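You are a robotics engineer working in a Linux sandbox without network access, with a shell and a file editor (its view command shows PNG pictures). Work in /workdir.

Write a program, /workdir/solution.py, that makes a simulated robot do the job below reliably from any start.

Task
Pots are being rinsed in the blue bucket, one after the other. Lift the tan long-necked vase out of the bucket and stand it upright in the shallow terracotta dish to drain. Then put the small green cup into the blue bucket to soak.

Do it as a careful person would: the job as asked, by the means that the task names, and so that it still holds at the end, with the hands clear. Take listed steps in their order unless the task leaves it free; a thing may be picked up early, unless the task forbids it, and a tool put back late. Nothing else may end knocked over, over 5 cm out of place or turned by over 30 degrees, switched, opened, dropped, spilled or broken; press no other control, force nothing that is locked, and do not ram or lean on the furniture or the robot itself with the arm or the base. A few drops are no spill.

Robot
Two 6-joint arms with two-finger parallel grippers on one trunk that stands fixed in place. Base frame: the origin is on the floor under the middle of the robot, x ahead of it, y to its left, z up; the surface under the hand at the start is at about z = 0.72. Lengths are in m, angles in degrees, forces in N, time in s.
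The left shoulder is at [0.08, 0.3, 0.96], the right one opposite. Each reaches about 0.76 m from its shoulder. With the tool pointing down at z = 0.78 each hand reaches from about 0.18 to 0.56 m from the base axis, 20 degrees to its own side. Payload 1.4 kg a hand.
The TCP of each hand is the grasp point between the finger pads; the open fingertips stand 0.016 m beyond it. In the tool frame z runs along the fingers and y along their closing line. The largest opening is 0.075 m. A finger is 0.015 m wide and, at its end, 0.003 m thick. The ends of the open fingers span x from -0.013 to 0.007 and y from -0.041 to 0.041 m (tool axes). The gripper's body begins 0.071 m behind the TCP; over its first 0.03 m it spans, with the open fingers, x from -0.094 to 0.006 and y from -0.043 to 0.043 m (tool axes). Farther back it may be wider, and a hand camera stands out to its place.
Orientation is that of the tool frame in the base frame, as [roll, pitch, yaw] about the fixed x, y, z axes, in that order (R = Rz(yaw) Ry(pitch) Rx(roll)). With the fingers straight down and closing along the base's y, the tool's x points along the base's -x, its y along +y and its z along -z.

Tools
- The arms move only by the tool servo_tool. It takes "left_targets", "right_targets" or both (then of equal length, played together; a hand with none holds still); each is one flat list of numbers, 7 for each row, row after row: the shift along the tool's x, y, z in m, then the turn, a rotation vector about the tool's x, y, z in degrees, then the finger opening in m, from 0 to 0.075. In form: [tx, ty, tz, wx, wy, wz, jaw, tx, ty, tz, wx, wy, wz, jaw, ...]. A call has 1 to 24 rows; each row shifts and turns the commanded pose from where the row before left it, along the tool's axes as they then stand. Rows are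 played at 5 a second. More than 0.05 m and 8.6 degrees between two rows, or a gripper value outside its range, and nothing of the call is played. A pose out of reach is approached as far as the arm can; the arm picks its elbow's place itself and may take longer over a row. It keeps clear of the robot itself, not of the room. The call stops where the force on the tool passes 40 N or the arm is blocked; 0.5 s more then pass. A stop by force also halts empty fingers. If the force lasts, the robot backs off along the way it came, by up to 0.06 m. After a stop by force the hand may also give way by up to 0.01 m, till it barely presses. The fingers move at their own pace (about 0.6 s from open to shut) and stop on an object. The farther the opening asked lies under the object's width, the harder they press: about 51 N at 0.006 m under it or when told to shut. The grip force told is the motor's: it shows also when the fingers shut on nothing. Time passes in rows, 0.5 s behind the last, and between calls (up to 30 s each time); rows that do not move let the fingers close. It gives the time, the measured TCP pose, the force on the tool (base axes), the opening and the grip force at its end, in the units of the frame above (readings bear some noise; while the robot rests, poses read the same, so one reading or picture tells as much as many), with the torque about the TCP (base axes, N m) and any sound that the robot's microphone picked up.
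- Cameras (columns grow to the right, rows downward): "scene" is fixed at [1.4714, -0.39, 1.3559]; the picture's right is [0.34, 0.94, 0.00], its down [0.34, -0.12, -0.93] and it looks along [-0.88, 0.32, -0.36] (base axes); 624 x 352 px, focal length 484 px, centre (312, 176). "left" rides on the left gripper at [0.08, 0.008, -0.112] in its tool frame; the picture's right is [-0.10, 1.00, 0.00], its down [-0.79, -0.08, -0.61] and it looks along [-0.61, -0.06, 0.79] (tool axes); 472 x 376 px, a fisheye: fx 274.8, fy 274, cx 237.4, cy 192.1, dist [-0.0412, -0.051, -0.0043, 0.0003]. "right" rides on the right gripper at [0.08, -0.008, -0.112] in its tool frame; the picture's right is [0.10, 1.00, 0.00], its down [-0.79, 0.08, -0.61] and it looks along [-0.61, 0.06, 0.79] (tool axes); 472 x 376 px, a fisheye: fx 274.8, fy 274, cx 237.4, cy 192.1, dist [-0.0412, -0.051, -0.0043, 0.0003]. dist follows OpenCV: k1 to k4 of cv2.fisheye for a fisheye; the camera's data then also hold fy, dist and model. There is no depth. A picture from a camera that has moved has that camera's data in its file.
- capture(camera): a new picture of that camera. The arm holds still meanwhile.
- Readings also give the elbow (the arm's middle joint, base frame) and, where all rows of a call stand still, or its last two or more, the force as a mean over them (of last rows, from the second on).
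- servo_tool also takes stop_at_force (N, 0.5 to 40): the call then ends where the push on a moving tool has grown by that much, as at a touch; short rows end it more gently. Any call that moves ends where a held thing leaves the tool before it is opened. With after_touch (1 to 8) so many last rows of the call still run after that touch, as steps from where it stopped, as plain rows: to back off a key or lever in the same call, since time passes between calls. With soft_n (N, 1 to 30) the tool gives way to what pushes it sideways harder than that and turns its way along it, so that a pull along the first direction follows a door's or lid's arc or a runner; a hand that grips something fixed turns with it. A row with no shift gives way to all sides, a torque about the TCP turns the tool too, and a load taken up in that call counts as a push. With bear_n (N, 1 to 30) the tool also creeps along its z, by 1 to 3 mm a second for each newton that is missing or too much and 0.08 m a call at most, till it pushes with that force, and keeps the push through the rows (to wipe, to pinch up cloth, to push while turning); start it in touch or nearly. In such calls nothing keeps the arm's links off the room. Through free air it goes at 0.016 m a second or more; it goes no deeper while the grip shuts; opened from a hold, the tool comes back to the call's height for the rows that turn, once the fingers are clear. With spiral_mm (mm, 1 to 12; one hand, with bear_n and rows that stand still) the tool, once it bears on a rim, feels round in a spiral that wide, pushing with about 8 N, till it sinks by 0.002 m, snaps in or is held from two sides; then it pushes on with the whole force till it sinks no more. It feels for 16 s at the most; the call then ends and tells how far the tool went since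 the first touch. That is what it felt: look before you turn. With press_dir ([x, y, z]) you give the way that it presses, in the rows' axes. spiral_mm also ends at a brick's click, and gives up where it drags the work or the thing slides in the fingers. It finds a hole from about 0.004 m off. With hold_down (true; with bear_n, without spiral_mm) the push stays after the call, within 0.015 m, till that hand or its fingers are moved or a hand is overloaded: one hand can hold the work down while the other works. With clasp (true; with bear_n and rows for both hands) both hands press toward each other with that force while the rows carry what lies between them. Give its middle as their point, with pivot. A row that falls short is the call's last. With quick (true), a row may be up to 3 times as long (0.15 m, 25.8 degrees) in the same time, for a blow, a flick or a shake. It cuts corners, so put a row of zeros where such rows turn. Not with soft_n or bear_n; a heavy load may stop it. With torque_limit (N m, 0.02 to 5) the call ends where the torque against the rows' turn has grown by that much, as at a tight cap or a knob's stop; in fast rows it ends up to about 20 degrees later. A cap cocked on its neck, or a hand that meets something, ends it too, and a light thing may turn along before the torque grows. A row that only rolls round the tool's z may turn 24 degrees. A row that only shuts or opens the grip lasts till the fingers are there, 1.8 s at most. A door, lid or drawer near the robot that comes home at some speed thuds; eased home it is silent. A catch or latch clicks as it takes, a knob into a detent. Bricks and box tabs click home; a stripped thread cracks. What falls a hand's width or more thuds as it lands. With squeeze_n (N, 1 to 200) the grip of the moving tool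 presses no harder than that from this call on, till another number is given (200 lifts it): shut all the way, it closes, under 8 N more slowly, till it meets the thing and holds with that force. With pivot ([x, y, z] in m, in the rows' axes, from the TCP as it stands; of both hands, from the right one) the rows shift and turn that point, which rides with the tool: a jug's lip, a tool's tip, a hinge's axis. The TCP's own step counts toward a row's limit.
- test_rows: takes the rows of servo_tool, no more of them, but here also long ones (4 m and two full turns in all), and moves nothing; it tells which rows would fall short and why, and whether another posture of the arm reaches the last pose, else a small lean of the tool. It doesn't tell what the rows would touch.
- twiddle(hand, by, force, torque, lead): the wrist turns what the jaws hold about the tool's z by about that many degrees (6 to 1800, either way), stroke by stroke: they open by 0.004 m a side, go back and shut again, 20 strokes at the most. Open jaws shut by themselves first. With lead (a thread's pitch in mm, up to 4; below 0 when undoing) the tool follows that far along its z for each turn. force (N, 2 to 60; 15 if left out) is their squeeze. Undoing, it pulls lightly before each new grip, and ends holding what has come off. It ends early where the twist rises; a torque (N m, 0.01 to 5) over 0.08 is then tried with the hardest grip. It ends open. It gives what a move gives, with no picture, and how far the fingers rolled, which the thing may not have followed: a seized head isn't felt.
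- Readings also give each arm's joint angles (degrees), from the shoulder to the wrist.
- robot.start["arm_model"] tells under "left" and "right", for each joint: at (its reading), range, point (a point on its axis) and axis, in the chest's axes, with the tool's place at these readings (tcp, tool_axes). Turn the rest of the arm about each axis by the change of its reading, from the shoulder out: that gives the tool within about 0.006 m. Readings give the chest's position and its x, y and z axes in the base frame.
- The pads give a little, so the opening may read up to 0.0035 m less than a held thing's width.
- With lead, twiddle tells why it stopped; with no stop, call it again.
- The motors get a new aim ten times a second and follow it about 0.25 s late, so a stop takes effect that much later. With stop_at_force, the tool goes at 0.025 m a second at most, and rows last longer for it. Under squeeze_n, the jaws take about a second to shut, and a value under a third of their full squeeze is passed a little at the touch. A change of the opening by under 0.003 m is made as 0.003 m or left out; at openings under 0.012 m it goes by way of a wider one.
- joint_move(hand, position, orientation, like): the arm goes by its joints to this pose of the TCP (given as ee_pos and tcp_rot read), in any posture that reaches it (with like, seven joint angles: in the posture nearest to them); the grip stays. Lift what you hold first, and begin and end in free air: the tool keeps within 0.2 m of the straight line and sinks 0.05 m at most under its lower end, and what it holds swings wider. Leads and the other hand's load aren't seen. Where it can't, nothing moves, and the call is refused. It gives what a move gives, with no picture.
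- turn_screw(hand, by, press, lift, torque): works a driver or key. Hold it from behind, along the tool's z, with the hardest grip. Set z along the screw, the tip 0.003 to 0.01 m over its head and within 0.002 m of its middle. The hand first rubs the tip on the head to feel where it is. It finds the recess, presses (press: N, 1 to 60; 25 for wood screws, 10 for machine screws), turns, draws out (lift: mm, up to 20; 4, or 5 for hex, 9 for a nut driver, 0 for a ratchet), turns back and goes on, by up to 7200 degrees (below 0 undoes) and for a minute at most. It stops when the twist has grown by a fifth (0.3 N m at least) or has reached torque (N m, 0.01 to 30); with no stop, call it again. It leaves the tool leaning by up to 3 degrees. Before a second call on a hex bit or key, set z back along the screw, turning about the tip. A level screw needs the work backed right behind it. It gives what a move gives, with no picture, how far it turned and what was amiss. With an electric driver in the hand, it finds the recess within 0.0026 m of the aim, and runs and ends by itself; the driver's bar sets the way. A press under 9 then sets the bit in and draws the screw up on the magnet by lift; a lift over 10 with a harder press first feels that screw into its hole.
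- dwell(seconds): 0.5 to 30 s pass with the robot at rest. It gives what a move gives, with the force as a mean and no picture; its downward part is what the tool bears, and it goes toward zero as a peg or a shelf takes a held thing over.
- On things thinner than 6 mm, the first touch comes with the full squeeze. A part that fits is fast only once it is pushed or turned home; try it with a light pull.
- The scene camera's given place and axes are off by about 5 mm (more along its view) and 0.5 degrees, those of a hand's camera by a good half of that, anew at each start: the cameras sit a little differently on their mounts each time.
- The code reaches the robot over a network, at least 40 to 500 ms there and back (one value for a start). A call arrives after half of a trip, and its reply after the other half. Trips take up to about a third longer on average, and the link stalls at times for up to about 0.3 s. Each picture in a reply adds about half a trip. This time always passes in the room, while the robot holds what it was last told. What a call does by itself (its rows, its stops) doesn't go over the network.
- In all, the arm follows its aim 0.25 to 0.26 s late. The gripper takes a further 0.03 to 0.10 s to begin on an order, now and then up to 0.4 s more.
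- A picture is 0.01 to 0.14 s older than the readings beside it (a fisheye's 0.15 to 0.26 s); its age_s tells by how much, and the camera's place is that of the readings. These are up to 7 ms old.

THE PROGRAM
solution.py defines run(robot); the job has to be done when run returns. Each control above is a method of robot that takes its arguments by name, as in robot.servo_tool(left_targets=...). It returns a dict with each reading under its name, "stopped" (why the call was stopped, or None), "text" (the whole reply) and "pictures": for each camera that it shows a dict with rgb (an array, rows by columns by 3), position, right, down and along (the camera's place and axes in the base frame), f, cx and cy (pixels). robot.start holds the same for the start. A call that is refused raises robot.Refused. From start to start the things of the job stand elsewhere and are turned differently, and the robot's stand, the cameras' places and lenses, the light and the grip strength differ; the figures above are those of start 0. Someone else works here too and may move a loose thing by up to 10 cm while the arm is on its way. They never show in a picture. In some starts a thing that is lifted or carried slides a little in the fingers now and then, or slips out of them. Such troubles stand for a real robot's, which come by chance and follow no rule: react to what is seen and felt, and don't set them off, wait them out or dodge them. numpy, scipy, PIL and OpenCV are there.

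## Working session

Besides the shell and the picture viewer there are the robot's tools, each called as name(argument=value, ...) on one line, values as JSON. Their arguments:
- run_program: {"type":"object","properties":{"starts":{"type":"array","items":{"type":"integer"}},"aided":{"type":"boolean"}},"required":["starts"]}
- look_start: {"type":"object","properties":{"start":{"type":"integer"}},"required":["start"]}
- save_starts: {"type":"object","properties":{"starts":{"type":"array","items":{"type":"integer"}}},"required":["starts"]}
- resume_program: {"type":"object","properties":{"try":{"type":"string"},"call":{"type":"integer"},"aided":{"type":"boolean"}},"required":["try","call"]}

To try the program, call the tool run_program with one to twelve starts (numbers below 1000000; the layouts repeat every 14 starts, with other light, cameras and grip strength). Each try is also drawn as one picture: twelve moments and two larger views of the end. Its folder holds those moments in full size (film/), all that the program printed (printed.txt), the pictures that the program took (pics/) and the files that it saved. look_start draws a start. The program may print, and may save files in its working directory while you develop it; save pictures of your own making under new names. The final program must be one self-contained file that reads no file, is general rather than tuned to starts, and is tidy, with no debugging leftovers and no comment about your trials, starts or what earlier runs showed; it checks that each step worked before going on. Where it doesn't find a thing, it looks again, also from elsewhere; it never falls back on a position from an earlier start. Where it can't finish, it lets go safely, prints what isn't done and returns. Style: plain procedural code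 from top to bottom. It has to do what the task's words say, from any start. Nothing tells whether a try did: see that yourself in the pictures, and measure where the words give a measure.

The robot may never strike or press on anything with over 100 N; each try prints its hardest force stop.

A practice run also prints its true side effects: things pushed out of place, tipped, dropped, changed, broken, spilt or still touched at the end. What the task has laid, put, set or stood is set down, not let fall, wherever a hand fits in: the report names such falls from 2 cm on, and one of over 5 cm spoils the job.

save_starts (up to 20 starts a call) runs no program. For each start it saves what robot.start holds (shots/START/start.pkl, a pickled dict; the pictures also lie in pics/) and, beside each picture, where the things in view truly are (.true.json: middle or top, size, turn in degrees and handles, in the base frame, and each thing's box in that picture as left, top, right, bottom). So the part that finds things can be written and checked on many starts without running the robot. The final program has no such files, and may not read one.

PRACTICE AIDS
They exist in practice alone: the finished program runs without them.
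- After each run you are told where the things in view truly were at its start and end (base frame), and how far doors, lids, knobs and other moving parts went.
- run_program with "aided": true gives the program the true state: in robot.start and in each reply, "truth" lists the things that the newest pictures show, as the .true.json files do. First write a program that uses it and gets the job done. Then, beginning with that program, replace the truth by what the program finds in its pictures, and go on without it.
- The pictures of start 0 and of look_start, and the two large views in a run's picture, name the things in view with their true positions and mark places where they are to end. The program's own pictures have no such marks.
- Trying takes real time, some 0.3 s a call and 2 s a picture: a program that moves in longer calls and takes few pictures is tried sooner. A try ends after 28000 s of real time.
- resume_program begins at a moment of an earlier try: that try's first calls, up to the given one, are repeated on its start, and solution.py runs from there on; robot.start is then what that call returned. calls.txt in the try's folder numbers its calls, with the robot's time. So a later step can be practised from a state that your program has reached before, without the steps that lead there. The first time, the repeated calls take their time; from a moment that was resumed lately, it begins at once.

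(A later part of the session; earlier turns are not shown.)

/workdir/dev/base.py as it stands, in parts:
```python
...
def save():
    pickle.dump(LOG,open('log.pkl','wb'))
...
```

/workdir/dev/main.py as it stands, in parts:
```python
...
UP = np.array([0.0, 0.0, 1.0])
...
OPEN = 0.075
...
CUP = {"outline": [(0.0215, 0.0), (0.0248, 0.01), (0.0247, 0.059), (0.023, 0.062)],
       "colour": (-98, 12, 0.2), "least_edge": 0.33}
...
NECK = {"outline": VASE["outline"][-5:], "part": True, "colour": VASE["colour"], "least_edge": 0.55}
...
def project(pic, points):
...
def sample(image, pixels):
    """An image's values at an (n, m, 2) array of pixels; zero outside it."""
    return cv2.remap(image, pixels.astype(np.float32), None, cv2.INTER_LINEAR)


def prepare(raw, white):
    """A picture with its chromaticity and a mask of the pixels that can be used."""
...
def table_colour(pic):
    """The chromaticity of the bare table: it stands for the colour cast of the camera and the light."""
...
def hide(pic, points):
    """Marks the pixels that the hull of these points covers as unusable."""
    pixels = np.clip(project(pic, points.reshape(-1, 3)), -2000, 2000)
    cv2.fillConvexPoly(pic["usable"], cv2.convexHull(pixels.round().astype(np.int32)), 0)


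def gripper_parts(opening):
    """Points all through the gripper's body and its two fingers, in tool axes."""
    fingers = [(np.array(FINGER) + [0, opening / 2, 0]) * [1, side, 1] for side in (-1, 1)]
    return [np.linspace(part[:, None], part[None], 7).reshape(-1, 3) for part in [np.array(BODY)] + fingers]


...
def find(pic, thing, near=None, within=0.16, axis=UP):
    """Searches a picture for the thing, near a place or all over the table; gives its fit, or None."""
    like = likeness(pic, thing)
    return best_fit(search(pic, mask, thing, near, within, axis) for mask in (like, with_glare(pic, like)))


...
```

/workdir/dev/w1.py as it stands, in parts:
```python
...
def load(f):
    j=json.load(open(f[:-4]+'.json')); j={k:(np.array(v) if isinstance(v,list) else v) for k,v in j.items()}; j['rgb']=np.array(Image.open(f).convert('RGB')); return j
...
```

```bash
cd /workdir; python3 - <<'E'
import glob,numpy as np
R=[]
for f in sorted(glob.glob('/workdir/runs/045*/res.txt')):
    for l in open(f):
        p=l.split()
        if p[0]=='T': R.append([int(f.split('start')[1][:2])]+list(map(float,p[1:])))
R=np.array(R)
for o in (-5,0,5):
    m=(R[:,2]==o)
    print(o,' '.join('%d:%d(%d)'%(v,(R[m,4]==v).sum(),((R[m,4]==v)&(R[m,6]>=3)).sum()) for v in np.unique(R[m,4])))
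for s in (46,51,53,56):
    m=R[:,0]==s; print(s,' '.join('%d/%d>%d'%(r[4],r[8],r[9]) for r in R[m][:24]))
E
```

```text
-5 -7:2(0) -6:3(0) -5:1(0) -4:5(0) -3:4(0) -2:2(0) -1:4(0) 0:2(0) 1:5(0) 2:7(0) 3:5(0) 4:13(0) 5:5(0) 6:3(0)
0 -7:2(0) -6:6(0) -5:5(0) -4:3(0) -3:7(0) -2:12(0) -1:9(0) 0:8(0) 1:9(0) 2:10(0) 3:14(0) 4:20(0) 5:6(0) 6:8(0) 20:1(1)
5 -6:5(0) -5:3(0) -4:2(0) -3:4(1) -1:4(0) 0:7(0) 1:5(0) 2:5(0) 3:4(0) 4:12(2) 5:5(1) 6:3(2)
46 -2/2>2 2/3>2 4/2>2 4/2>3 1/3>3 1/3>3 5/3>3 5/3>3 6/2>3 0/3>2 2/2>2 1/2>2 0/2>3 1/3>2 5/3>3 5/3>2 3/2>2 5/2>2 2/2>4 0/3>2 3/2>2 2/2>1 0/2>2 0/2>3
51 -2/2>2 0/2>3 3/3>2 2/2>2 -1/2>2 -1/2>2 -4/3>3 -4/3>3 -5/3>3 -5/3>3 -1/3>3 -4/3>3 -6/3>3 -7/3>3 -7/3>2 -6/2>1 -3/1>2 -6/2>2 -3/2>2 -4/2>3 -1/2>2 -3/2>3 1/3>3 1/2>3
53 -2/2>2 -2/3>3 -5/3>2 -4/2>3 -6/3>3 -6/3>3 -3/3>3 -6/3>4 -7/3>3 -6/3>2 -2/2>2 -3/2>3 -6/3>3 -6/3>4 -5/3>3 -5/3>2 -3/2>3 -4/3>4 -6/3>3 -7/3>4 -5/3>2 -5/2>4 -6/3>3 -6/3>2
56 -1/2>2 1/3>3 1/3>3 1/3>4 -1/3>3 -1/3>5 4/3>3 4/3>3 6/3>3 4/3>4 6/3>3 6/3>3 4/3>3 6/3>2 3/3>3 4/3>3 4/3>3 4/3>2 2/3>3 4/3>3 -2/8>8 -1/7>7 3/7>7 3/7>4
```

```bash
cd /workdir; cat > dev/c1.py <<'E'
import sys,pickle,os
args=sys.argv[1:]; sys.argv=sys.argv[:1]
exec(open('/workdir/dev/w1.py').read())
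def pose2(raw,name):
    sg=1 if name=='left' else -1
    M=np.array([[-0.10*sg,1,0],[-0.79,-0.08*sg,-0.61],[-0.61,-0.06*sg,0.79]]); u,_,v=np.linalg.svd(M); M=u@v
    R=np.array([raw['right'],raw['down'],raw['along']]).T@M
    return raw['position']-R@[0.08,0.008*sg,-0.112],R
def mirror(pic,p,R,show=False):
    step=0.00025
    ys,zs=np.meshgrid(np.arange(-340,341)*step,np.arange(-0.04,0.014,0.001))
    flat=sample(np.log(pic['rgb'].sum(-1)+20),project(pic,np.stack([np.full_like(ys,0.004),ys,zs],-1)@R.T+p))
    slope=np.clip(flat[:,4:]-flat[:,:-4],-0.3,0.3)*(np.abs(ys[:,2:-2])>0.027)
    sh=np.arange(-80,81)
    sc=np.array([-np.sum(slope*np.roll(slope[:,::-1],k,1)) for k in sh])
    k=sc.argmax(); far=np.abs(sh-sh[k])>16
    return sh[k]*step/2,sc[k],sc[far].max(),flat
if __name__=='__main__':
  T=[];E=[]
  for d in sorted(sum([glob.glob('/workdir/runs/'+a) for a in args],[])):
    row=[]
    for name,key,thing in (('left','watch_vase',NECK),('right','watch_cup',CUP)):
        fs=sorted(glob.glob(d+'/pics/*%s.png'%name)); caps=[l for l in open(d+'/trace.txt') if 'capture '+name in l]
        raw=load(fs[0]); p,R=pose2(raw,name); pic=prepare(raw,0)
        dl,a,b,flat=mirror(pic,p,R); T.append(flat)
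        for part in gripper_parts(OPEN): hide(pic,part@R.T+p)
        white=table_colour(pic); got=[]
        for f in [f for f,l in zip(fs[1:],caps) if key in l][1:7:2]:
            raw=load(f); p,R=pose2(raw,name); pic=prepare(raw,white)
            for part in gripper_parts(0.036 if name=='left' else 0.048): hide(pic,part@R.T+p)
            h=0.18 if name=='left' else 0.055
            s=find(pic,thing,p-h*UP,0.015)
            if s: got.append((s['foot']+((p-s['foot'])@s['axis'])*s['axis']-p)@R[:,1])
        t=np.median(got) if got else np.nan
        row.append('%s %5.1f true %5.1f (%3.0f/%3.0f)'%(name[0],dl*1000,t*1000,a,b)); E.append((name=='left',dl*1000,t*1000))
    print(d.split('/')[-1],' | '.join(row),flush=True)
  E=np.array(E)
  for k in (1,0):
    m=(E[:,0]==k)&np.isfinite(E[:,2]); print(k,m.sum(),'true sd',E[m,2].std().round(2),'resid mean/sd/max',(E[m,1]-E[m,2]).mean().round(2),(E[m,1]-E[m,2]).std().round(2),np.abs(E[m,1]-E[m,2]).max().round(2))
  Image.fromarray(np.clip((np.vstack([np.hstack(T[i:i+2]) for i in range(0,min(len(T),16),2)])-3.5)*80,0,255).astype(np.uint8)).resize((1362,864)).save('/workdir/dev/z.png')
E
time python3 dev/c1.py '039*' '038*' '037*'
```

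```text
037_start39 l   1.1 true   2.3 ( 40/ 16) | r   0.5 true  -0.2 ( 29/ 25)
037_start40 l   2.0 true   nan ( 44/ 12) | r  -1.1 true   nan ( 77/  5)
037_start41 l   0.0 true   0.8 ( 25/ 11) | r   0.4 true  -0.9 ( 31/ 16)
037_start42 l   2.4 true   nan ( 70/  5) | r   2.4 true   nan ( 34/ 29)
037_start43 l   0.4 true  -0.3 ( 41/  9) | r   2.6 true   3.5 ( 46/ 23)
037_start44 l   0.9 true   0.6 ( 43/  4) | r   3.1 true   2.9 ( 41/ 20)
037_start45 l  -0.8 true  -0.8 ( 42/  5) | r  -3.3 true  -4.9 ( 31/  3)
037_start46 l   2.6 true   2.3 ( 55/  3) | r  -2.0 true  -2.3 ( 43/  5)
037_start47 l   0.2 true   nan ( 50/ 21) | r  -1.0 true   nan ( 54/  9)
037_start48 l  -0.6 true   nan ( 56/ 14) | r   0.5 true   nan ( 37/  9)
037_start49 l   2.4 true   2.0 ( 60/  2) | r   0.6 true   0.7 ( 30/ 12)
037_start50 l  -2.4 true   nan ( 54/ 22) | r  -1.6 true   nan ( 52/ 13)
038_start40 l   2.0 true   1.5 ( 44/ 12) | r  -1.1 true  -0.6 ( 77/  5)
038_start42 l   2.4 true   2.9 ( 70/  5) | r   2.4 true   2.6 ( 34/ 29)
038_start46 l   2.6 true   2.3 ( 55/  3) | r  -2.0 true  -3.0 ( 43/  5)
038_start47 l   0.2 true   0.4 ( 50/ 21) | r  -1.0 true   0.5 ( 54/  9)
038_start48 l  -0.6 true  -0.5 ( 56/ 14) | r   0.5 true  -0.4 ( 37/  9)
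038_start50 l  -2.4 true  -2.1 ( 54/ 22) | r  -1.6 true  -1.0 ( 52/ 13)
039_start51 l   2.5 true   2.6 ( 61/  4) | r  -2.0 true  -2.9 ( 64/  4)
039_start52 l   0.2 true   0.5 ( 65/  6) | r  -1.6 true  -1.5 ( 40/  7)
039_start53 l  -0.2 true   0.5 ( 50/ 15) | r  -2.9 true  -2.2 ( 43/ 10)
039_start54 l   1.1 true   1.1 ( 50/  1) | r  -1.1 true   0.2 ( 31/ 21)
039_start55 l  -0.5 true   0.3 ( 29/  9) | r   4.0 true   nan ( 45/ 19)
039_start56 l  -1.4 true  -0.6 ( 41/ 17) | r   0.2 true   1.0 ( 46/  5)
039_start57 l  -0.8 true  -0.8 ( 35/ 23) | r   0.8 true   1.1 ( 47/ 21)
039_start58 l   0.2 true  -0.1 ( 54/  3) | r   0.4 true   1.4 ( 42/  5)
039_start59 l   1.1 true   1.4 ( 31/  7) | r   1.9 true   1.0 ( 49/ 25)
039_start60 l  -0.8 true  -1.4 ( 44/ 20) | r   0.6 true  -1.0 ( 33/ 26)
039_start61 l  -2.0 true  -1.7 ( 72/ 23) | r  -1.0 true   2.0 ( 43/  4)
039_start62 l   0.6 true   1.7 ( 52/  8) | r  -1.4 true  -2.4 ( 48/ 10)
1 25 true sd 1.38 resid mean/sd/max -0.15 0.53 1.22
0 24 true sd 2.04 resid mean/sd/max -0.03 1.1 3.03
real	0m53.692s
user	0m44.398s
sys	0m2.277s
```

View /workdir/dev/z.png

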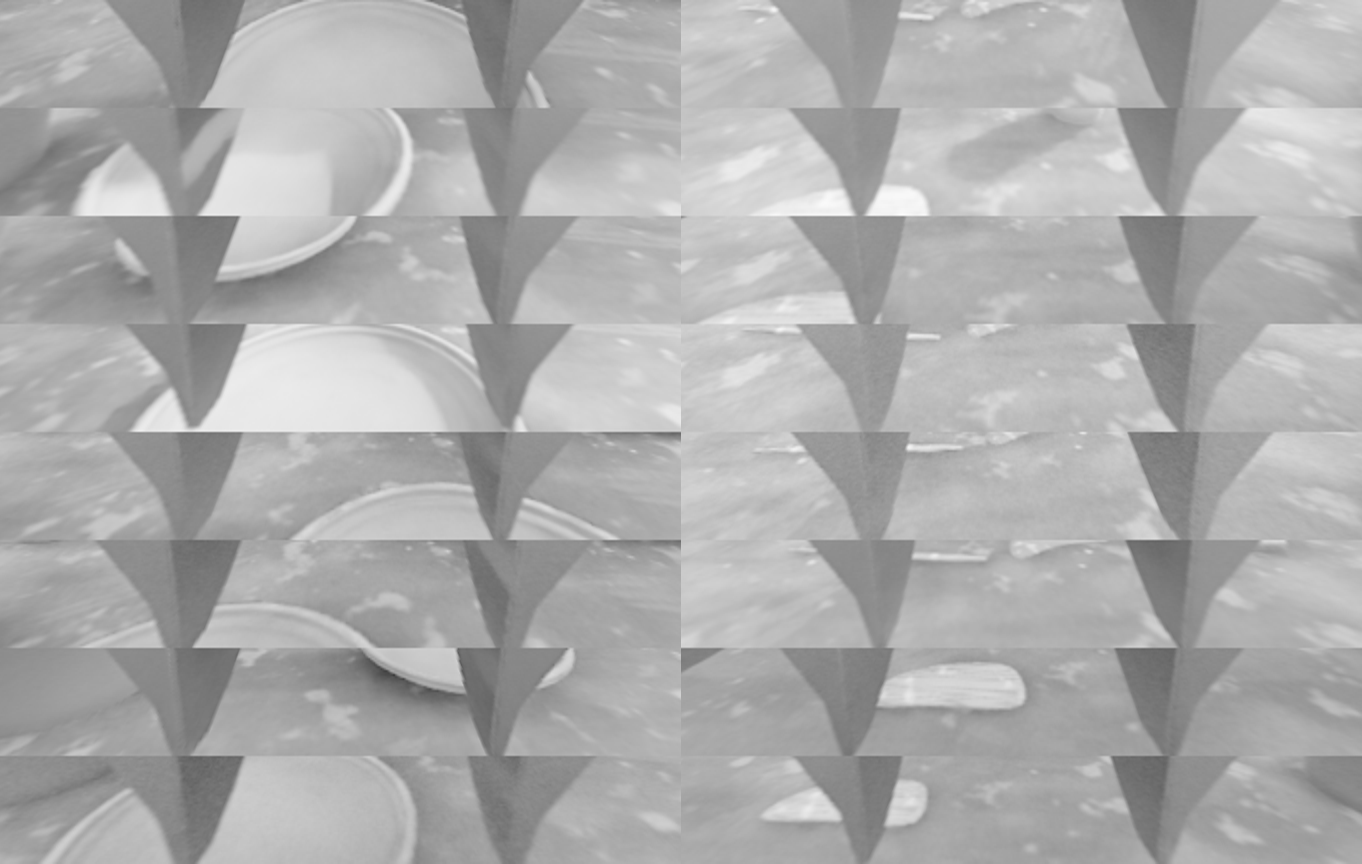

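```bash
cd /workdir && wc -l dev/main.py && cat dev/main.py | sed -n 1,450p
```

```text
857 dev/main.py
"""Stands the vase from the bucket in the dish, then sets the cup down in the bucket."""
import cv2
import numpy as np
from scipy.ndimage import maximum_filter
from scipy.spatial.transform import Rotation

UP = np.array([0.0, 0.0, 1.0])
TABLE = 0.72
CLEAR = 1.0         # at this height an empty hand passes over the things of the job
SAG = 0.03          # how far a loaded hand may hang under its command
OPEN = 0.075
# One for each attempt: how far aside the hand then faces, to see things anew.
SWERVES = (0, 0, 15, -15, 25, -25, 0, 15, -15, 0)

# The things are all round. Each has an outline (radius, height over its foot), a colour (the hue, hue tolerance and
# least saturation of (log R/G, log B/G), taken against the table's) and a least share of its edge that must be seen.
BUCKET = {"outline": [(0.056, 0.0), (0.067, 0.125), (0.0695, 0.15)], "floor": 0.004,
          "colour": (139, 35, 0.18), "least_edge": 0.33}
DISH = {"outline": [(0.055, 0.0), (0.077, 0.016), (0.094, 0.035), (0.091, 0.04)], "floor": 0.007,
        "colour": (-46, 13, 0.22), "least_edge": 0.33}
CUP = {"outline": [(0.0215, 0.0), (0.0248, 0.01), (0.0247, 0.059), (0.023, 0.062)],
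       "colour": (-98, 12, 0.2), "least_edge": 0.33}
VASE = {"outline": [(0.034, 0.0), (0.0485, 0.02), (0.055, 0.042), (0.056, 0.072), (0.034, 0.096), (0.0215, 0.108),
                    (0.019, 0.12), (0.0186, 0.145), (0.0159, 0.175), (0.016, 0.198), (0.0192, 0.203), (0.018, 0.208)],
        "colour": (-49, 16, 0.18), "least_edge": 0.33}
NECK = {"outline": VASE["outline"][-5:], "part": True, "colour": VASE["colour"], "least_edge": 0.55}
UPPER_VASE = {"outline": VASE["outline"][3:], "part": True}
BELLY = 0.055       # height of the middle of the vase's belly
NECK_MIDDLE = 0.18  # height of the middle of what its neck shows over the bucket's rim
RIM_RADIUS, RIM_HEIGHT = BUCKET["outline"][-1]
CUP_HEIGHT = CUP["outline"][-1][1]
CARRY = RIM_HEIGHT + 0.03

# Corners of one finger (tool axes; y counts outward from its pad), of the gripper's body and of its camera.
FINGER = [(-0.008, 0, 0.018), (0.002, 0, 0.018), (0.002, 0.004, 0.018), (0.004, 0.04, -0.056), (0.006, 0, -0.066),
          (-0.07, 0, -0.066), (-0.07, 0.036, -0.066)]
BODY = [(x, y, z) for x in (-0.094, 0.008) for y in (-0.047, 0.047) for z in (-0.066, -0.16)]
CAMERA = [(0.09, y, z) for y in (-0.03, 0.03) for z in (-0.095, -0.135)]

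VASE_GRIP = 0.155   # height of the grip over the vase's foot: as low as the bucket lets the hand, for a long hold
MOST_LEAN = 10      # up to this lean the vase counts as upright
VASE_TILT = 60      # tilt of the fingers from straight down
CUP_GRIP = 0.055    # near the rim, so that the cup reaches the bucket's floor
CUP_TILT = 38       # at this tilt the fingers' bases and the camera's bracket let the hand deepest into the bucket
LYING_TILT = 20     # steep, so that the fingers get round the girth of a lying cup
CUP_AHEAD = 0.004   # how far the cup's axis lies ahead of the TCP
IN_BUCKET = 0.016   # how far the TCP lies beyond the bucket's axis, to make room for the gripper's body


# ---------------------------------------------------------------- geometry

def unit(v):
    return v / (np.linalg.norm(v, axis=-1, keepdims=True) + 1e-12)


def apart(a, b):
    """The level distance between two places."""
    return np.linalg.norm(a[:2] - b[:2])


def at_height(place, z):
    return np.array([place[0], place[1], z])


def angle_between(a, b):
    return np.degrees(np.arccos(np.clip(a @ b, -1, 1)))


def turn_between(a, b):
    """The smallest rotation that takes direction a to direction b."""
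    return Rotation.align_vectors([b], [a])[0].as_matrix()


def turned(direction, degrees):
    return Rotation.from_euler("z", degrees, degrees=True).apply(direction)


def attitude(ahead, tilt, roll=0):
    """Tool axes with the fingers tilted from straight down toward a level direction; unrolled, they close level."""
    along = ahead * np.sin(np.radians(tilt)) - UP * np.cos(np.radians(tilt))
    across = Rotation.from_rotvec(np.radians(roll) * along).apply(np.cross(UP, ahead))
    return np.column_stack([np.cross(across, along), across, along])


def roll_across(axis, ahead, tilt):
    """The roll at which the fingers close across an axis."""
    x, y, _ = axis @ attitude(ahead, tilt)
    return np.degrees(np.arctan(y / x))


def outward(arm, place, swerve=0):
    """The level direction from the arm's base to a place, turned aside by so many degrees."""
    return turned(unit(at_height(place - arm["base"], 0)), swerve)


def tilt_to_reach(arm, position, ahead, least, roll=0):
    """The least tilt, from the given one on, that gets the hand to a position with the elbow well bent."""
    for tilt in range(least, 81):
        wrist = position + SAG * UP + attitude(ahead, tilt, roll) @ arm["wrist"]
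        if np.linalg.norm(wrist - arm["base"] - arm["shoulder_out"] * outward(arm, wrist)) < 0.95 * arm["length"]:
            break
    return tilt


# ---------------------------------------------------------------- seeing

def project(pic, points):
    c = (points - pic["position"]) @ pic["axes"].T
    rho = np.hypot(c[..., 0], c[..., 1]) + 1e-12
    angle = np.arctan2(rho, c[..., 2])
    if "dist" in pic:
        s = angle * np.polyval([*pic["dist"][::-1], 1.0], np.minimum(angle, 1.1) ** 2)
    else:
        s = np.tan(np.minimum(angle, 1.5))
    return np.stack([pic["cx"] + pic["f"] * s * c[..., 0] / rho - 0.5,
                     pic["cy"] + pic.get("fy", pic["f"]) * s * c[..., 1] / rho - 0.5], -1)


def sample(image, pixels):
    """An image's values at an (n, m, 2) array of pixels; zero outside it."""
    return cv2.remap(image, pixels.astype(np.float32), None, cv2.INTER_LINEAR)


def prepare(raw, white):
    """A picture with its chromaticity and a mask of the pixels that can be used."""
    pic = dict(raw, rgb=raw["rgb"].astype(np.float32), axes=np.array([raw["right"], raw["down"], raw["along"]]))
    log = np.log(cv2.GaussianBlur(pic["rgb"], (0, 0), 0.7) + 6)
    pic["chroma"] = (log[..., 0] - log[..., 1]) + 1j * (log[..., 2] - log[..., 1]) - white
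    pic["glare"] = np.clip((log[..., 0] - log[..., 0].max() + 0.15) / 0.05, 0, 1)
    pic["usable"] = np.ones(log.shape[:2], np.float32)
    # How far a thing's height (m) and axis (degrees) may seem off: a hand's camera is placed by a soft arm.
    pic["slack"] = (0.02, 3.0) if "dist" in pic else (0.002, 0.1)
    if "dist" in pic:
        rows, columns = np.indices(log.shape[:2])
        pic["usable"][np.hypot(columns - pic["cx"], rows - pic["cy"]) > 0.85 * pic["f"]] = 0
    return pic


def table_colour(pic):
    """The chromaticity of the bare table: it stands for the colour cast of the camera and the light."""
    xs, ys = np.meshgrid(np.arange(0.33, 0.7, 0.005), np.arange(-0.6, 0.6, 0.005))
    pixels = project(pic, np.stack([xs, ys, np.full_like(xs, TABLE)], -1))
    columns, rows = pixels[sample(pic["usable"], pixels) > 0.99].round().astype(int).T
    seen = pic["chroma"][rows, columns]
    for spread in (0.4, 0.12):
        seen = seen[np.abs(seen - np.median(seen.real) - 1j * np.median(seen.imag)) < spread]
    return seen.mean()


def hide(pic, points):
    """Marks the pixels that the hull of these points covers as unusable."""
    pixels = np.clip(project(pic, points.reshape(-1, 3)), -2000, 2000)
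    cv2.fillConvexPoly(pic["usable"], cv2.convexHull(pixels.round().astype(np.int32)), 0)


def gripper_parts(opening):
    """Points all through the gripper's body and its two fingers, in tool axes."""
    fingers = [(np.array(FINGER) + [0, opening / 2, 0]) * [1, side, 1] for side in (-1, 1)]
    return [np.linspace(part[:, None], part[None], 7).reshape(-1, 3) for part in [np.array(BODY)] + fingers]


def likeness(pic, thing):
    """For each pixel, from 0 to 1, how much it has the thing's colour."""
    hue, tolerance, least = thing["colour"]
    # Glare clips the red first, so that a pixel may be redder than it reads.
    lack = np.clip(pic["chroma"].imag / np.tan(np.radians(hue)) - pic["chroma"].real, 0, 0.3)
    colour = (pic["chroma"] + lack * pic["glare"]) * np.exp(-1j * np.radians(hue))
    in_hue = 1 / (1 + (np.degrees(np.angle(colour)) / tolerance) ** 6)
    return (in_hue * (0.5 + 0.5 * np.tanh((np.abs(colour) - least) / 0.05))).astype(np.float32)


def with_glare(pic, like):
    """Adds the glaring pixels that adjoin those of a thing, for glare may bleach its colour altogether."""
    bleached = like * pic["glare"]
    for _ in range(20):
        bleached = np.minimum(cv2.dilate(bleached, None), pic["glare"])
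    return np.maximum(like, bleached)


def surface(thing, foot, axis=UP, step=0.008, around=16, girth=1.0):
    """Points on the thing, as rings from its foot to its top."""
    corners = np.array(thing["outline"])
    rings = [np.linspace(a, b, int(np.linalg.norm(b - a) / step) + 1, endpoint=False)
             for a, b in zip(corners, corners[1:])]
    bottom = [] if thing.get("part") else [[(0.0, corners[0, 1])]]
    radius, height = np.vstack(bottom + rings + [corners[-1:], [(0.0, corners[-1, 1])]]).T
    circle = np.outer(girth * radius, np.exp(2j * np.pi * np.arange(around) / around))
    points = np.stack([circle.real, circle.imag, np.outer(height, np.ones(around))], -1)
    return points @ turn_between(UP, axis).T + foot


def contour(thing, foot, axis, eye):
    """Points on the thing's contour as the eye sees it, and the outward normals there."""
    grid = surface(thing, foot, axis, 0.003, 96)
    beside = np.roll(grid, -1, 1)
    normal = unit(np.cross(beside[1:] - grid[:-1], grid[1:] - beside[:-1]))
    facing = np.sum(normal * (eye - grid[:-1]), -1) > 0
    on_ring = facing[1:] != facing[:-1]
    on_side = (facing != np.roll(facing, 1, 1)) & (np.linalg.norm(grid[1:] - grid[:-1], axis=-1) < 0.0031)
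    a = np.vstack([grid[1:-1][on_ring], grid[:-1][on_side]])
    b = np.vstack([beside[1:-1][on_ring], grid[1:][on_side]])
    away = np.vstack([(normal[1:] + normal[:-1])[on_ring], normal[on_side]])
    normals = unit(np.cross(b - a, a - eye))
    return (a + b) / 2, normals * np.sign(np.sum(normals * away, -1, keepdims=True))


def edges(pic, like, points, normals, reach):
    """Seeks the edge along each normal; gives its offset (pixels), its sharpness, what is in view, a pixel's size."""
    pixel = 0.001 / (np.linalg.norm(project(pic, points + 0.001 * normals) - project(pic, points), axis=-1) + 1e-6)
    steps = np.arange(-reach - 4, reach + 4.1, 0.5)
    pixels = project(pic, points[:, None] + normals[:, None] * np.outer(pixel, steps)[..., None])
    values = np.lib.stride_tricks.sliding_window_view(sample(like, pixels), 17, 1)
    clear = np.lib.stride_tricks.sliding_window_view(sample(pic["usable"], pixels) > 0.99, 17, 1).all(-1)
    drop = (values[..., :8].mean(-1) - values[..., 9:].mean(-1)) * clear
    best = np.argmax(drop * (1 - 0.3 * np.abs(steps[8:-8]) / reach), 1)
    each = np.arange(len(points))
    # The edge lies where the colour is halfway between that inside and that outside.
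    rgb = sample(pic["rgb"], pixels)[each[:, None], best[:, None] + np.arange(17)]
    inner, outer = rgb[:, :4].mean(1, keepdims=True), rgb[:, -4:].mean(1, keepdims=True)
    share = np.sum((rgb - outer) * (inner - outer), -1) / (np.sum((inner - outer) ** 2, -1) + 1)
    offset = steps[best + 8] + 0.5 * np.clip(share[:, 4:-4], 0, 1).sum(1) - 2.25
    return offset, drop[each, best], clear[:, clear.shape[1] // 2], pixel


def fit(pic, like, thing, foot, axis):
    """Fits the thing's contour to a picture; gives its pose and how well edge and inside agree, or None."""
    middle = (thing["outline"][0][1] + thing["outline"][-1][1]) / 2
    centre = foot + middle * axis
    prior = np.array([0.03, 0.03, pic["slack"][0], *np.radians([pic["slack"][1], pic["slack"][1], 20])]) ** -2.0
    state = np.zeros(6)
    for reach in (10, 10, 7, 5, 4, 3, 3, 3):
        now = Rotation.from_rotvec(state[3:]).apply(axis)
        points, normals = contour(thing, centre + state[:3] - middle * now, now, pic["position"])
        if len(points) < 10:
            return None
        offset, sharp, clear, pixel = edges(pic, like, points, normals, reach)
        slope = np.hstack([normals, np.cross(points - centre - state[:3], normals)]) / pixel[:, None]
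        change = np.zeros(6)
        for _ in range(5):
            miss = offset - slope @ change
            weight = np.clip(2 * sharp - 0.4, 0, 1) / (1 + (miss / max(0.3 * reach, 1.3)) ** 2) ** 2 / 9
            stiffness = slope.T @ (slope * weight[:, None]) + np.diag(prior)
            change = np.linalg.solve(stiffness, slope.T @ (weight * offset) - prior * state)
        state += change
    now = Rotation.from_rotvec(state[3:]).apply(axis)
    foot = centre + state[:3] - middle * now
    body = project(pic, surface(thing, foot, now, girth=0.75))
    in_view = sample(pic["usable"], body)
    edge = np.sum((sharp > 0.3) & (np.abs(miss) < 1.5)) / max(clear.sum(), 0.3 * len(clear))
    fill = np.sum(sample(like, body) * in_view) / max(in_view.sum(), 0.3 * in_view.size)
    doubt = np.sqrt(np.trace(np.linalg.inv(stiffness)[:3, :3]))
    if edge < thing["least_edge"] or fill < max(0.4, 0.85 - edge) or doubt > 0.012:
        return None
    return {"foot": foot, "axis": now, "edge": edge, "fill": fill, "doubt": doubt}


def best_fit(fits):
    return max(filter(None, fits), key=lambda seen: seen["edge"] * seen["fill"], default=None)


def sure(seen):
    return seen is not None and seen["edge"] > 0.8


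def edge_match(pic, like, thing, foot, axis, shifts, width):
    """For each shift of the thing, how well its colour ends at its contour."""
    points, normals = (a[::3] for a in contour(thing, foot, axis, pic["position"]))
    inner, outer = (sample(like, project(pic, shifts[:, None] + points + side * width * normals)) for side in (-1, 1))
    return (inner - 1.5 * outer).mean(1)


def search(pic, like, thing, near, within, axis):
    """Fits the thing at the places that its colour fills best; gives the best fit, or None."""
    shown = like * pic["usable"]
    body = surface(thing, np.zeros(3), axis, 0.015, 10, 0.85).reshape(-1, 3)
    step = 0.004 if within < 0.06 else 0.01
    most_rise = round(pic["slack"][0] / step)
    if near is None:
        low, high = (0.2, -0.55, TABLE - surface(thing, np.zeros(3), axis)[..., 2].min()), (0.85, 0.6)
    else:
        low, high = near - [within, within, 0], near + within
    xs, ys = np.meshgrid(np.arange(low[0], high[0], step), np.arange(low[1], high[1], step))
    feet = np.stack([xs, ys, np.full_like(xs, low[2])], -1).reshape(-1, 3)
    pixels = project(pic, feet[:, None] + body)
    score = sample(shown, pixels).mean(1) / np.maximum(sample(pic["usable"], pixels).mean(1), 0.3)
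    peaks = np.flatnonzero((score == maximum_filter(score.reshape(xs.shape), 7).ravel()) & (score > 0.12))
    fits = []
    for peak in peaks[np.argsort(-score[peaks])][:4]:
        # A partly hidden thing fills many places equally well: its edge decides among them.
        shifts = feet[score > 0.08] - feet[peak]
        shifts = shifts[np.linalg.norm(shifts, axis=1) < 0.12]
        shifts = np.vstack([shifts + rise * step * UP for rise in range(-most_rise, most_rise + 1)])
        match = edge_match(pic, shown, thing, feet[peak], axis, shifts, 0.7 * step)
        fits.append(fit(pic, like, thing, feet[peak] + shifts[match.argmax()], axis))
    return best_fit(fits)


def find(pic, thing, near=None, within=0.16, axis=UP):
    """Searches a picture for the thing, near a place or all over the table; gives its fit, or None."""
    like = likeness(pic, thing)
    return best_fit(search(pic, mask, thing, near, within, axis) for mask in (like, with_glare(pic, like)))


def find_neck_in(pic, bucket):
    """Searches for the neck of the vase in the bucket: the wall keeps the belly in the middle, but lets it lean."""
    like = with_glare(pic, likeness(pic, NECK)) * pic["usable"]
    belly = bucket["foot"] + (BUCKET["floor"] + BELLY) * bucket["axis"]
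    leans = np.arange(-0.64, 0.65, 0.08)
    axes = [unit(np.array([x, y, 1])) for x in leans for y in leans if np.hypot(x, y) < 0.65]
    axes.sort(key=lambda axis: -edge_match(pic, like, NECK, belly - BELLY * axis, axis, np.zeros((1, 3)), 0.006)[0])
    neck = best_fit(find(pic, NECK, belly - BELLY * axis, 0.012, axis) for axis in axes[:3])
    if neck is None:
        return None
    axis = unit(neck["foot"] + NECK_MIDDLE * neck["axis"] - belly)
    return dict(neck, foot=neck["foot"] + NECK_MIDDLE * (neck["axis"] - axis), axis=axis)


def find_vase(pic, near=None):
    """Searches for the vase by its neck: in the bucket and, unless that is sure, wherever else it may stand."""
    bucket = find(pic, BUCKET, near)
    neck = bucket and find_neck_in(pic, bucket)
    vase = None if sure(neck) else find(pic, VASE, near)
    return best_fit([neck, vase and find(pic, NECK, vase["foot"], 0.04)])


def find_cup(pic):
    """Searches for the cup standing and, unless that is sure, lying on its side in any direction."""
    fits = [find(pic, CUP)]
    if not sure(fits[0]):
        fits += [find(pic, CUP, axis=turned([1.0, 0.0, 0.0], degrees)) for degrees in range(0, 360, 24)]
    return best_fit(fits)


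def scene_picture(arm):
    return prepare(arm["robot"].capture(camera="scene")["pictures"]["scene"], arm["scene_white"])


def hand_picture(arm):
    """A picture from the hand's camera, with the hand's known slant taken out and its own gripper masked."""
    pic = prepare(arm["robot"].capture(camera=arm["name"])["pictures"][arm["name"]], arm["white"])
    upright = arm["rotation"] @ arm["slant"].T @ arm["rotation"].T
    pic["position"] = arm["position"] + upright.T @ (pic["position"] - arm["position"])
    pic["axes"] = pic["axes"] @ upright
    for part in gripper_parts(arm["opening"]):
        hide(pic, part @ arm["rotation"].T + arm["position"])
    return pic


def level_by(arm, seen):
    """Takes a standing thing's axis for the true vertical and corrects the hand's reading; gives the thing's foot."""
    upright = turn_between(seen["axis"], UP)
    arm["slant"] = arm["slant"] @ arm["rotation"].T @ upright @ arm["rotation"]
    arm["rotation"] = upright @ arm["rotation"]
    return arm["position"] + upright @ (seen["foot"] - arm["position"])


# ---------------------------------------------------------------- moving
# A stance is the level direction that the hand faces, the least tilt of its fingers and, if any, their roll.

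def take_readings(arm, reply):
    name = arm["name"]
    arm["position"] = np.array(reply[name + "_ee_pos"])
    arm["rotation"] = Rotation.from_euler("xyz", reply[name + "_tcp_rot"], degrees=True).as_matrix() @ arm["slant"]
    arm["opening"] = reply[name + "_opening"]


def play(arm, rows, **options):
    """Plays rows; tells whether they all ran."""
    for first in range(0, len(rows), 24):
        targets = [float(value) for row in rows[first:first + 24] for value in (*row, arm["jaw"])]
        reply = arm["robot"].servo_tool(**{arm["name"] + "_targets": targets}, **options)
        take_readings(arm, reply)
        if reply["stopped"]:
            arm["aim"] = arm["position"], arm["rotation"] @ arm["slant"].T
            return False
    return True


def move(arm, position, stance, pace=0.04):
    """Shifts the command, by at most pace (m) a row, by what the hand lacks of a pose: so the sag is carried along."""
    start, start_rotation = arm["aim"]
    lack = attitude(stance[0], tilt_to_reach(arm, position, *stance), *stance[2:]) @ arm["rotation"].T
    arm["aim"] = position + lack @ (start - arm["position"]), lack @ start_rotation
    arm["stance"] = stance
    shift = start_rotation.T @ (arm["aim"][0] - start)
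    turn = start_rotation.T @ Rotation.from_matrix(lack).as_rotvec()
    count = int(1.5 * max(np.linalg.norm(shift) / pace, np.linalg.norm(turn) / (3.2 * pace))) + 1
    share = np.linspace(0, 1, count + 1)
    share = share * share * (3 - 2 * share)
    rows = [[*Rotation.from_rotvec(-a * turn).apply(shift * (b - a)), *np.degrees(turn * (b - a))]
            for a, b in zip(share, share[1:])]
    return play(arm, rows + [[0] * 6])


def settle(arm, position, stance, tolerance=0.004, pace=0.04):
    """Moves to a pose and corrects for friction and sag; it does not push on against something in the way."""
    corrected = 0
    for _ in range(5):
        if not move(arm, position, stance, pace):
            return
        miss = np.linalg.norm(position - arm["position"])
        corrected += miss
        if miss < tolerance or corrected > 0.05:
            return


def set_jaw(arm, opening):
    if opening != arm["jaw"]:
        arm["jaw"] = opening
        play(arm, [[0] * 6] * 4)


def travel(arm, position, stance):
    """Takes the empty hand to a pose, crossing the table at a height that is clear of the things."""
    if apart(position, arm["position"]) > 0.04:
        for place, place_stance in ((arm["position"], arm["stance"]), (position, stance)):
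            if place[2] < CLEAR - 0.02:
                move(arm, at_height(place, CLEAR), place_stance)
    settle(arm, position, stance, 0.008)


def park(arm):
    """Withdraws the hand upward and toward its own side."""
    ahead = unit(np.array([1.0, 0.3 * np.sign(arm["base"][1]), 0.0]))
    travel(arm, at_height(arm["base"] + 0.25 * ahead, CLEAR + 0.02), (ahead, 35))


def view(arm, place, swerve=0, back=0.13, roll=0):
    """Takes the empty hand to where its camera looks down on a place; gives the picture."""
    ahead = outward(arm, place, swerve)
    travel(arm, at_height(place - back * ahead, CLEAR), (ahead, 25, roll))
    set_jaw(arm, OPEN)
    return hand_picture(arm)


def locate(arm, look):
    """Looks in the scene camera's picture, then in the hand camera's from several lookouts; gives a fit, or None."""
    seen = look(scene_picture(arm))
    side = np.sign(arm["base"][1])
    for x, y in ((0.6, 0.2), (0.52, 0.0), (0.42, 0.15), (0.45, 0.35), (0.62, 0.35)):
        seen = seen or look(view(arm, np.array([x, side * y, TABLE])))
    if seen is None:
        park(arm)
        seen = look(scene_picture(arm))
    return seen


# ---------------------------------------------------------------- handling

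def holds(arm):
```

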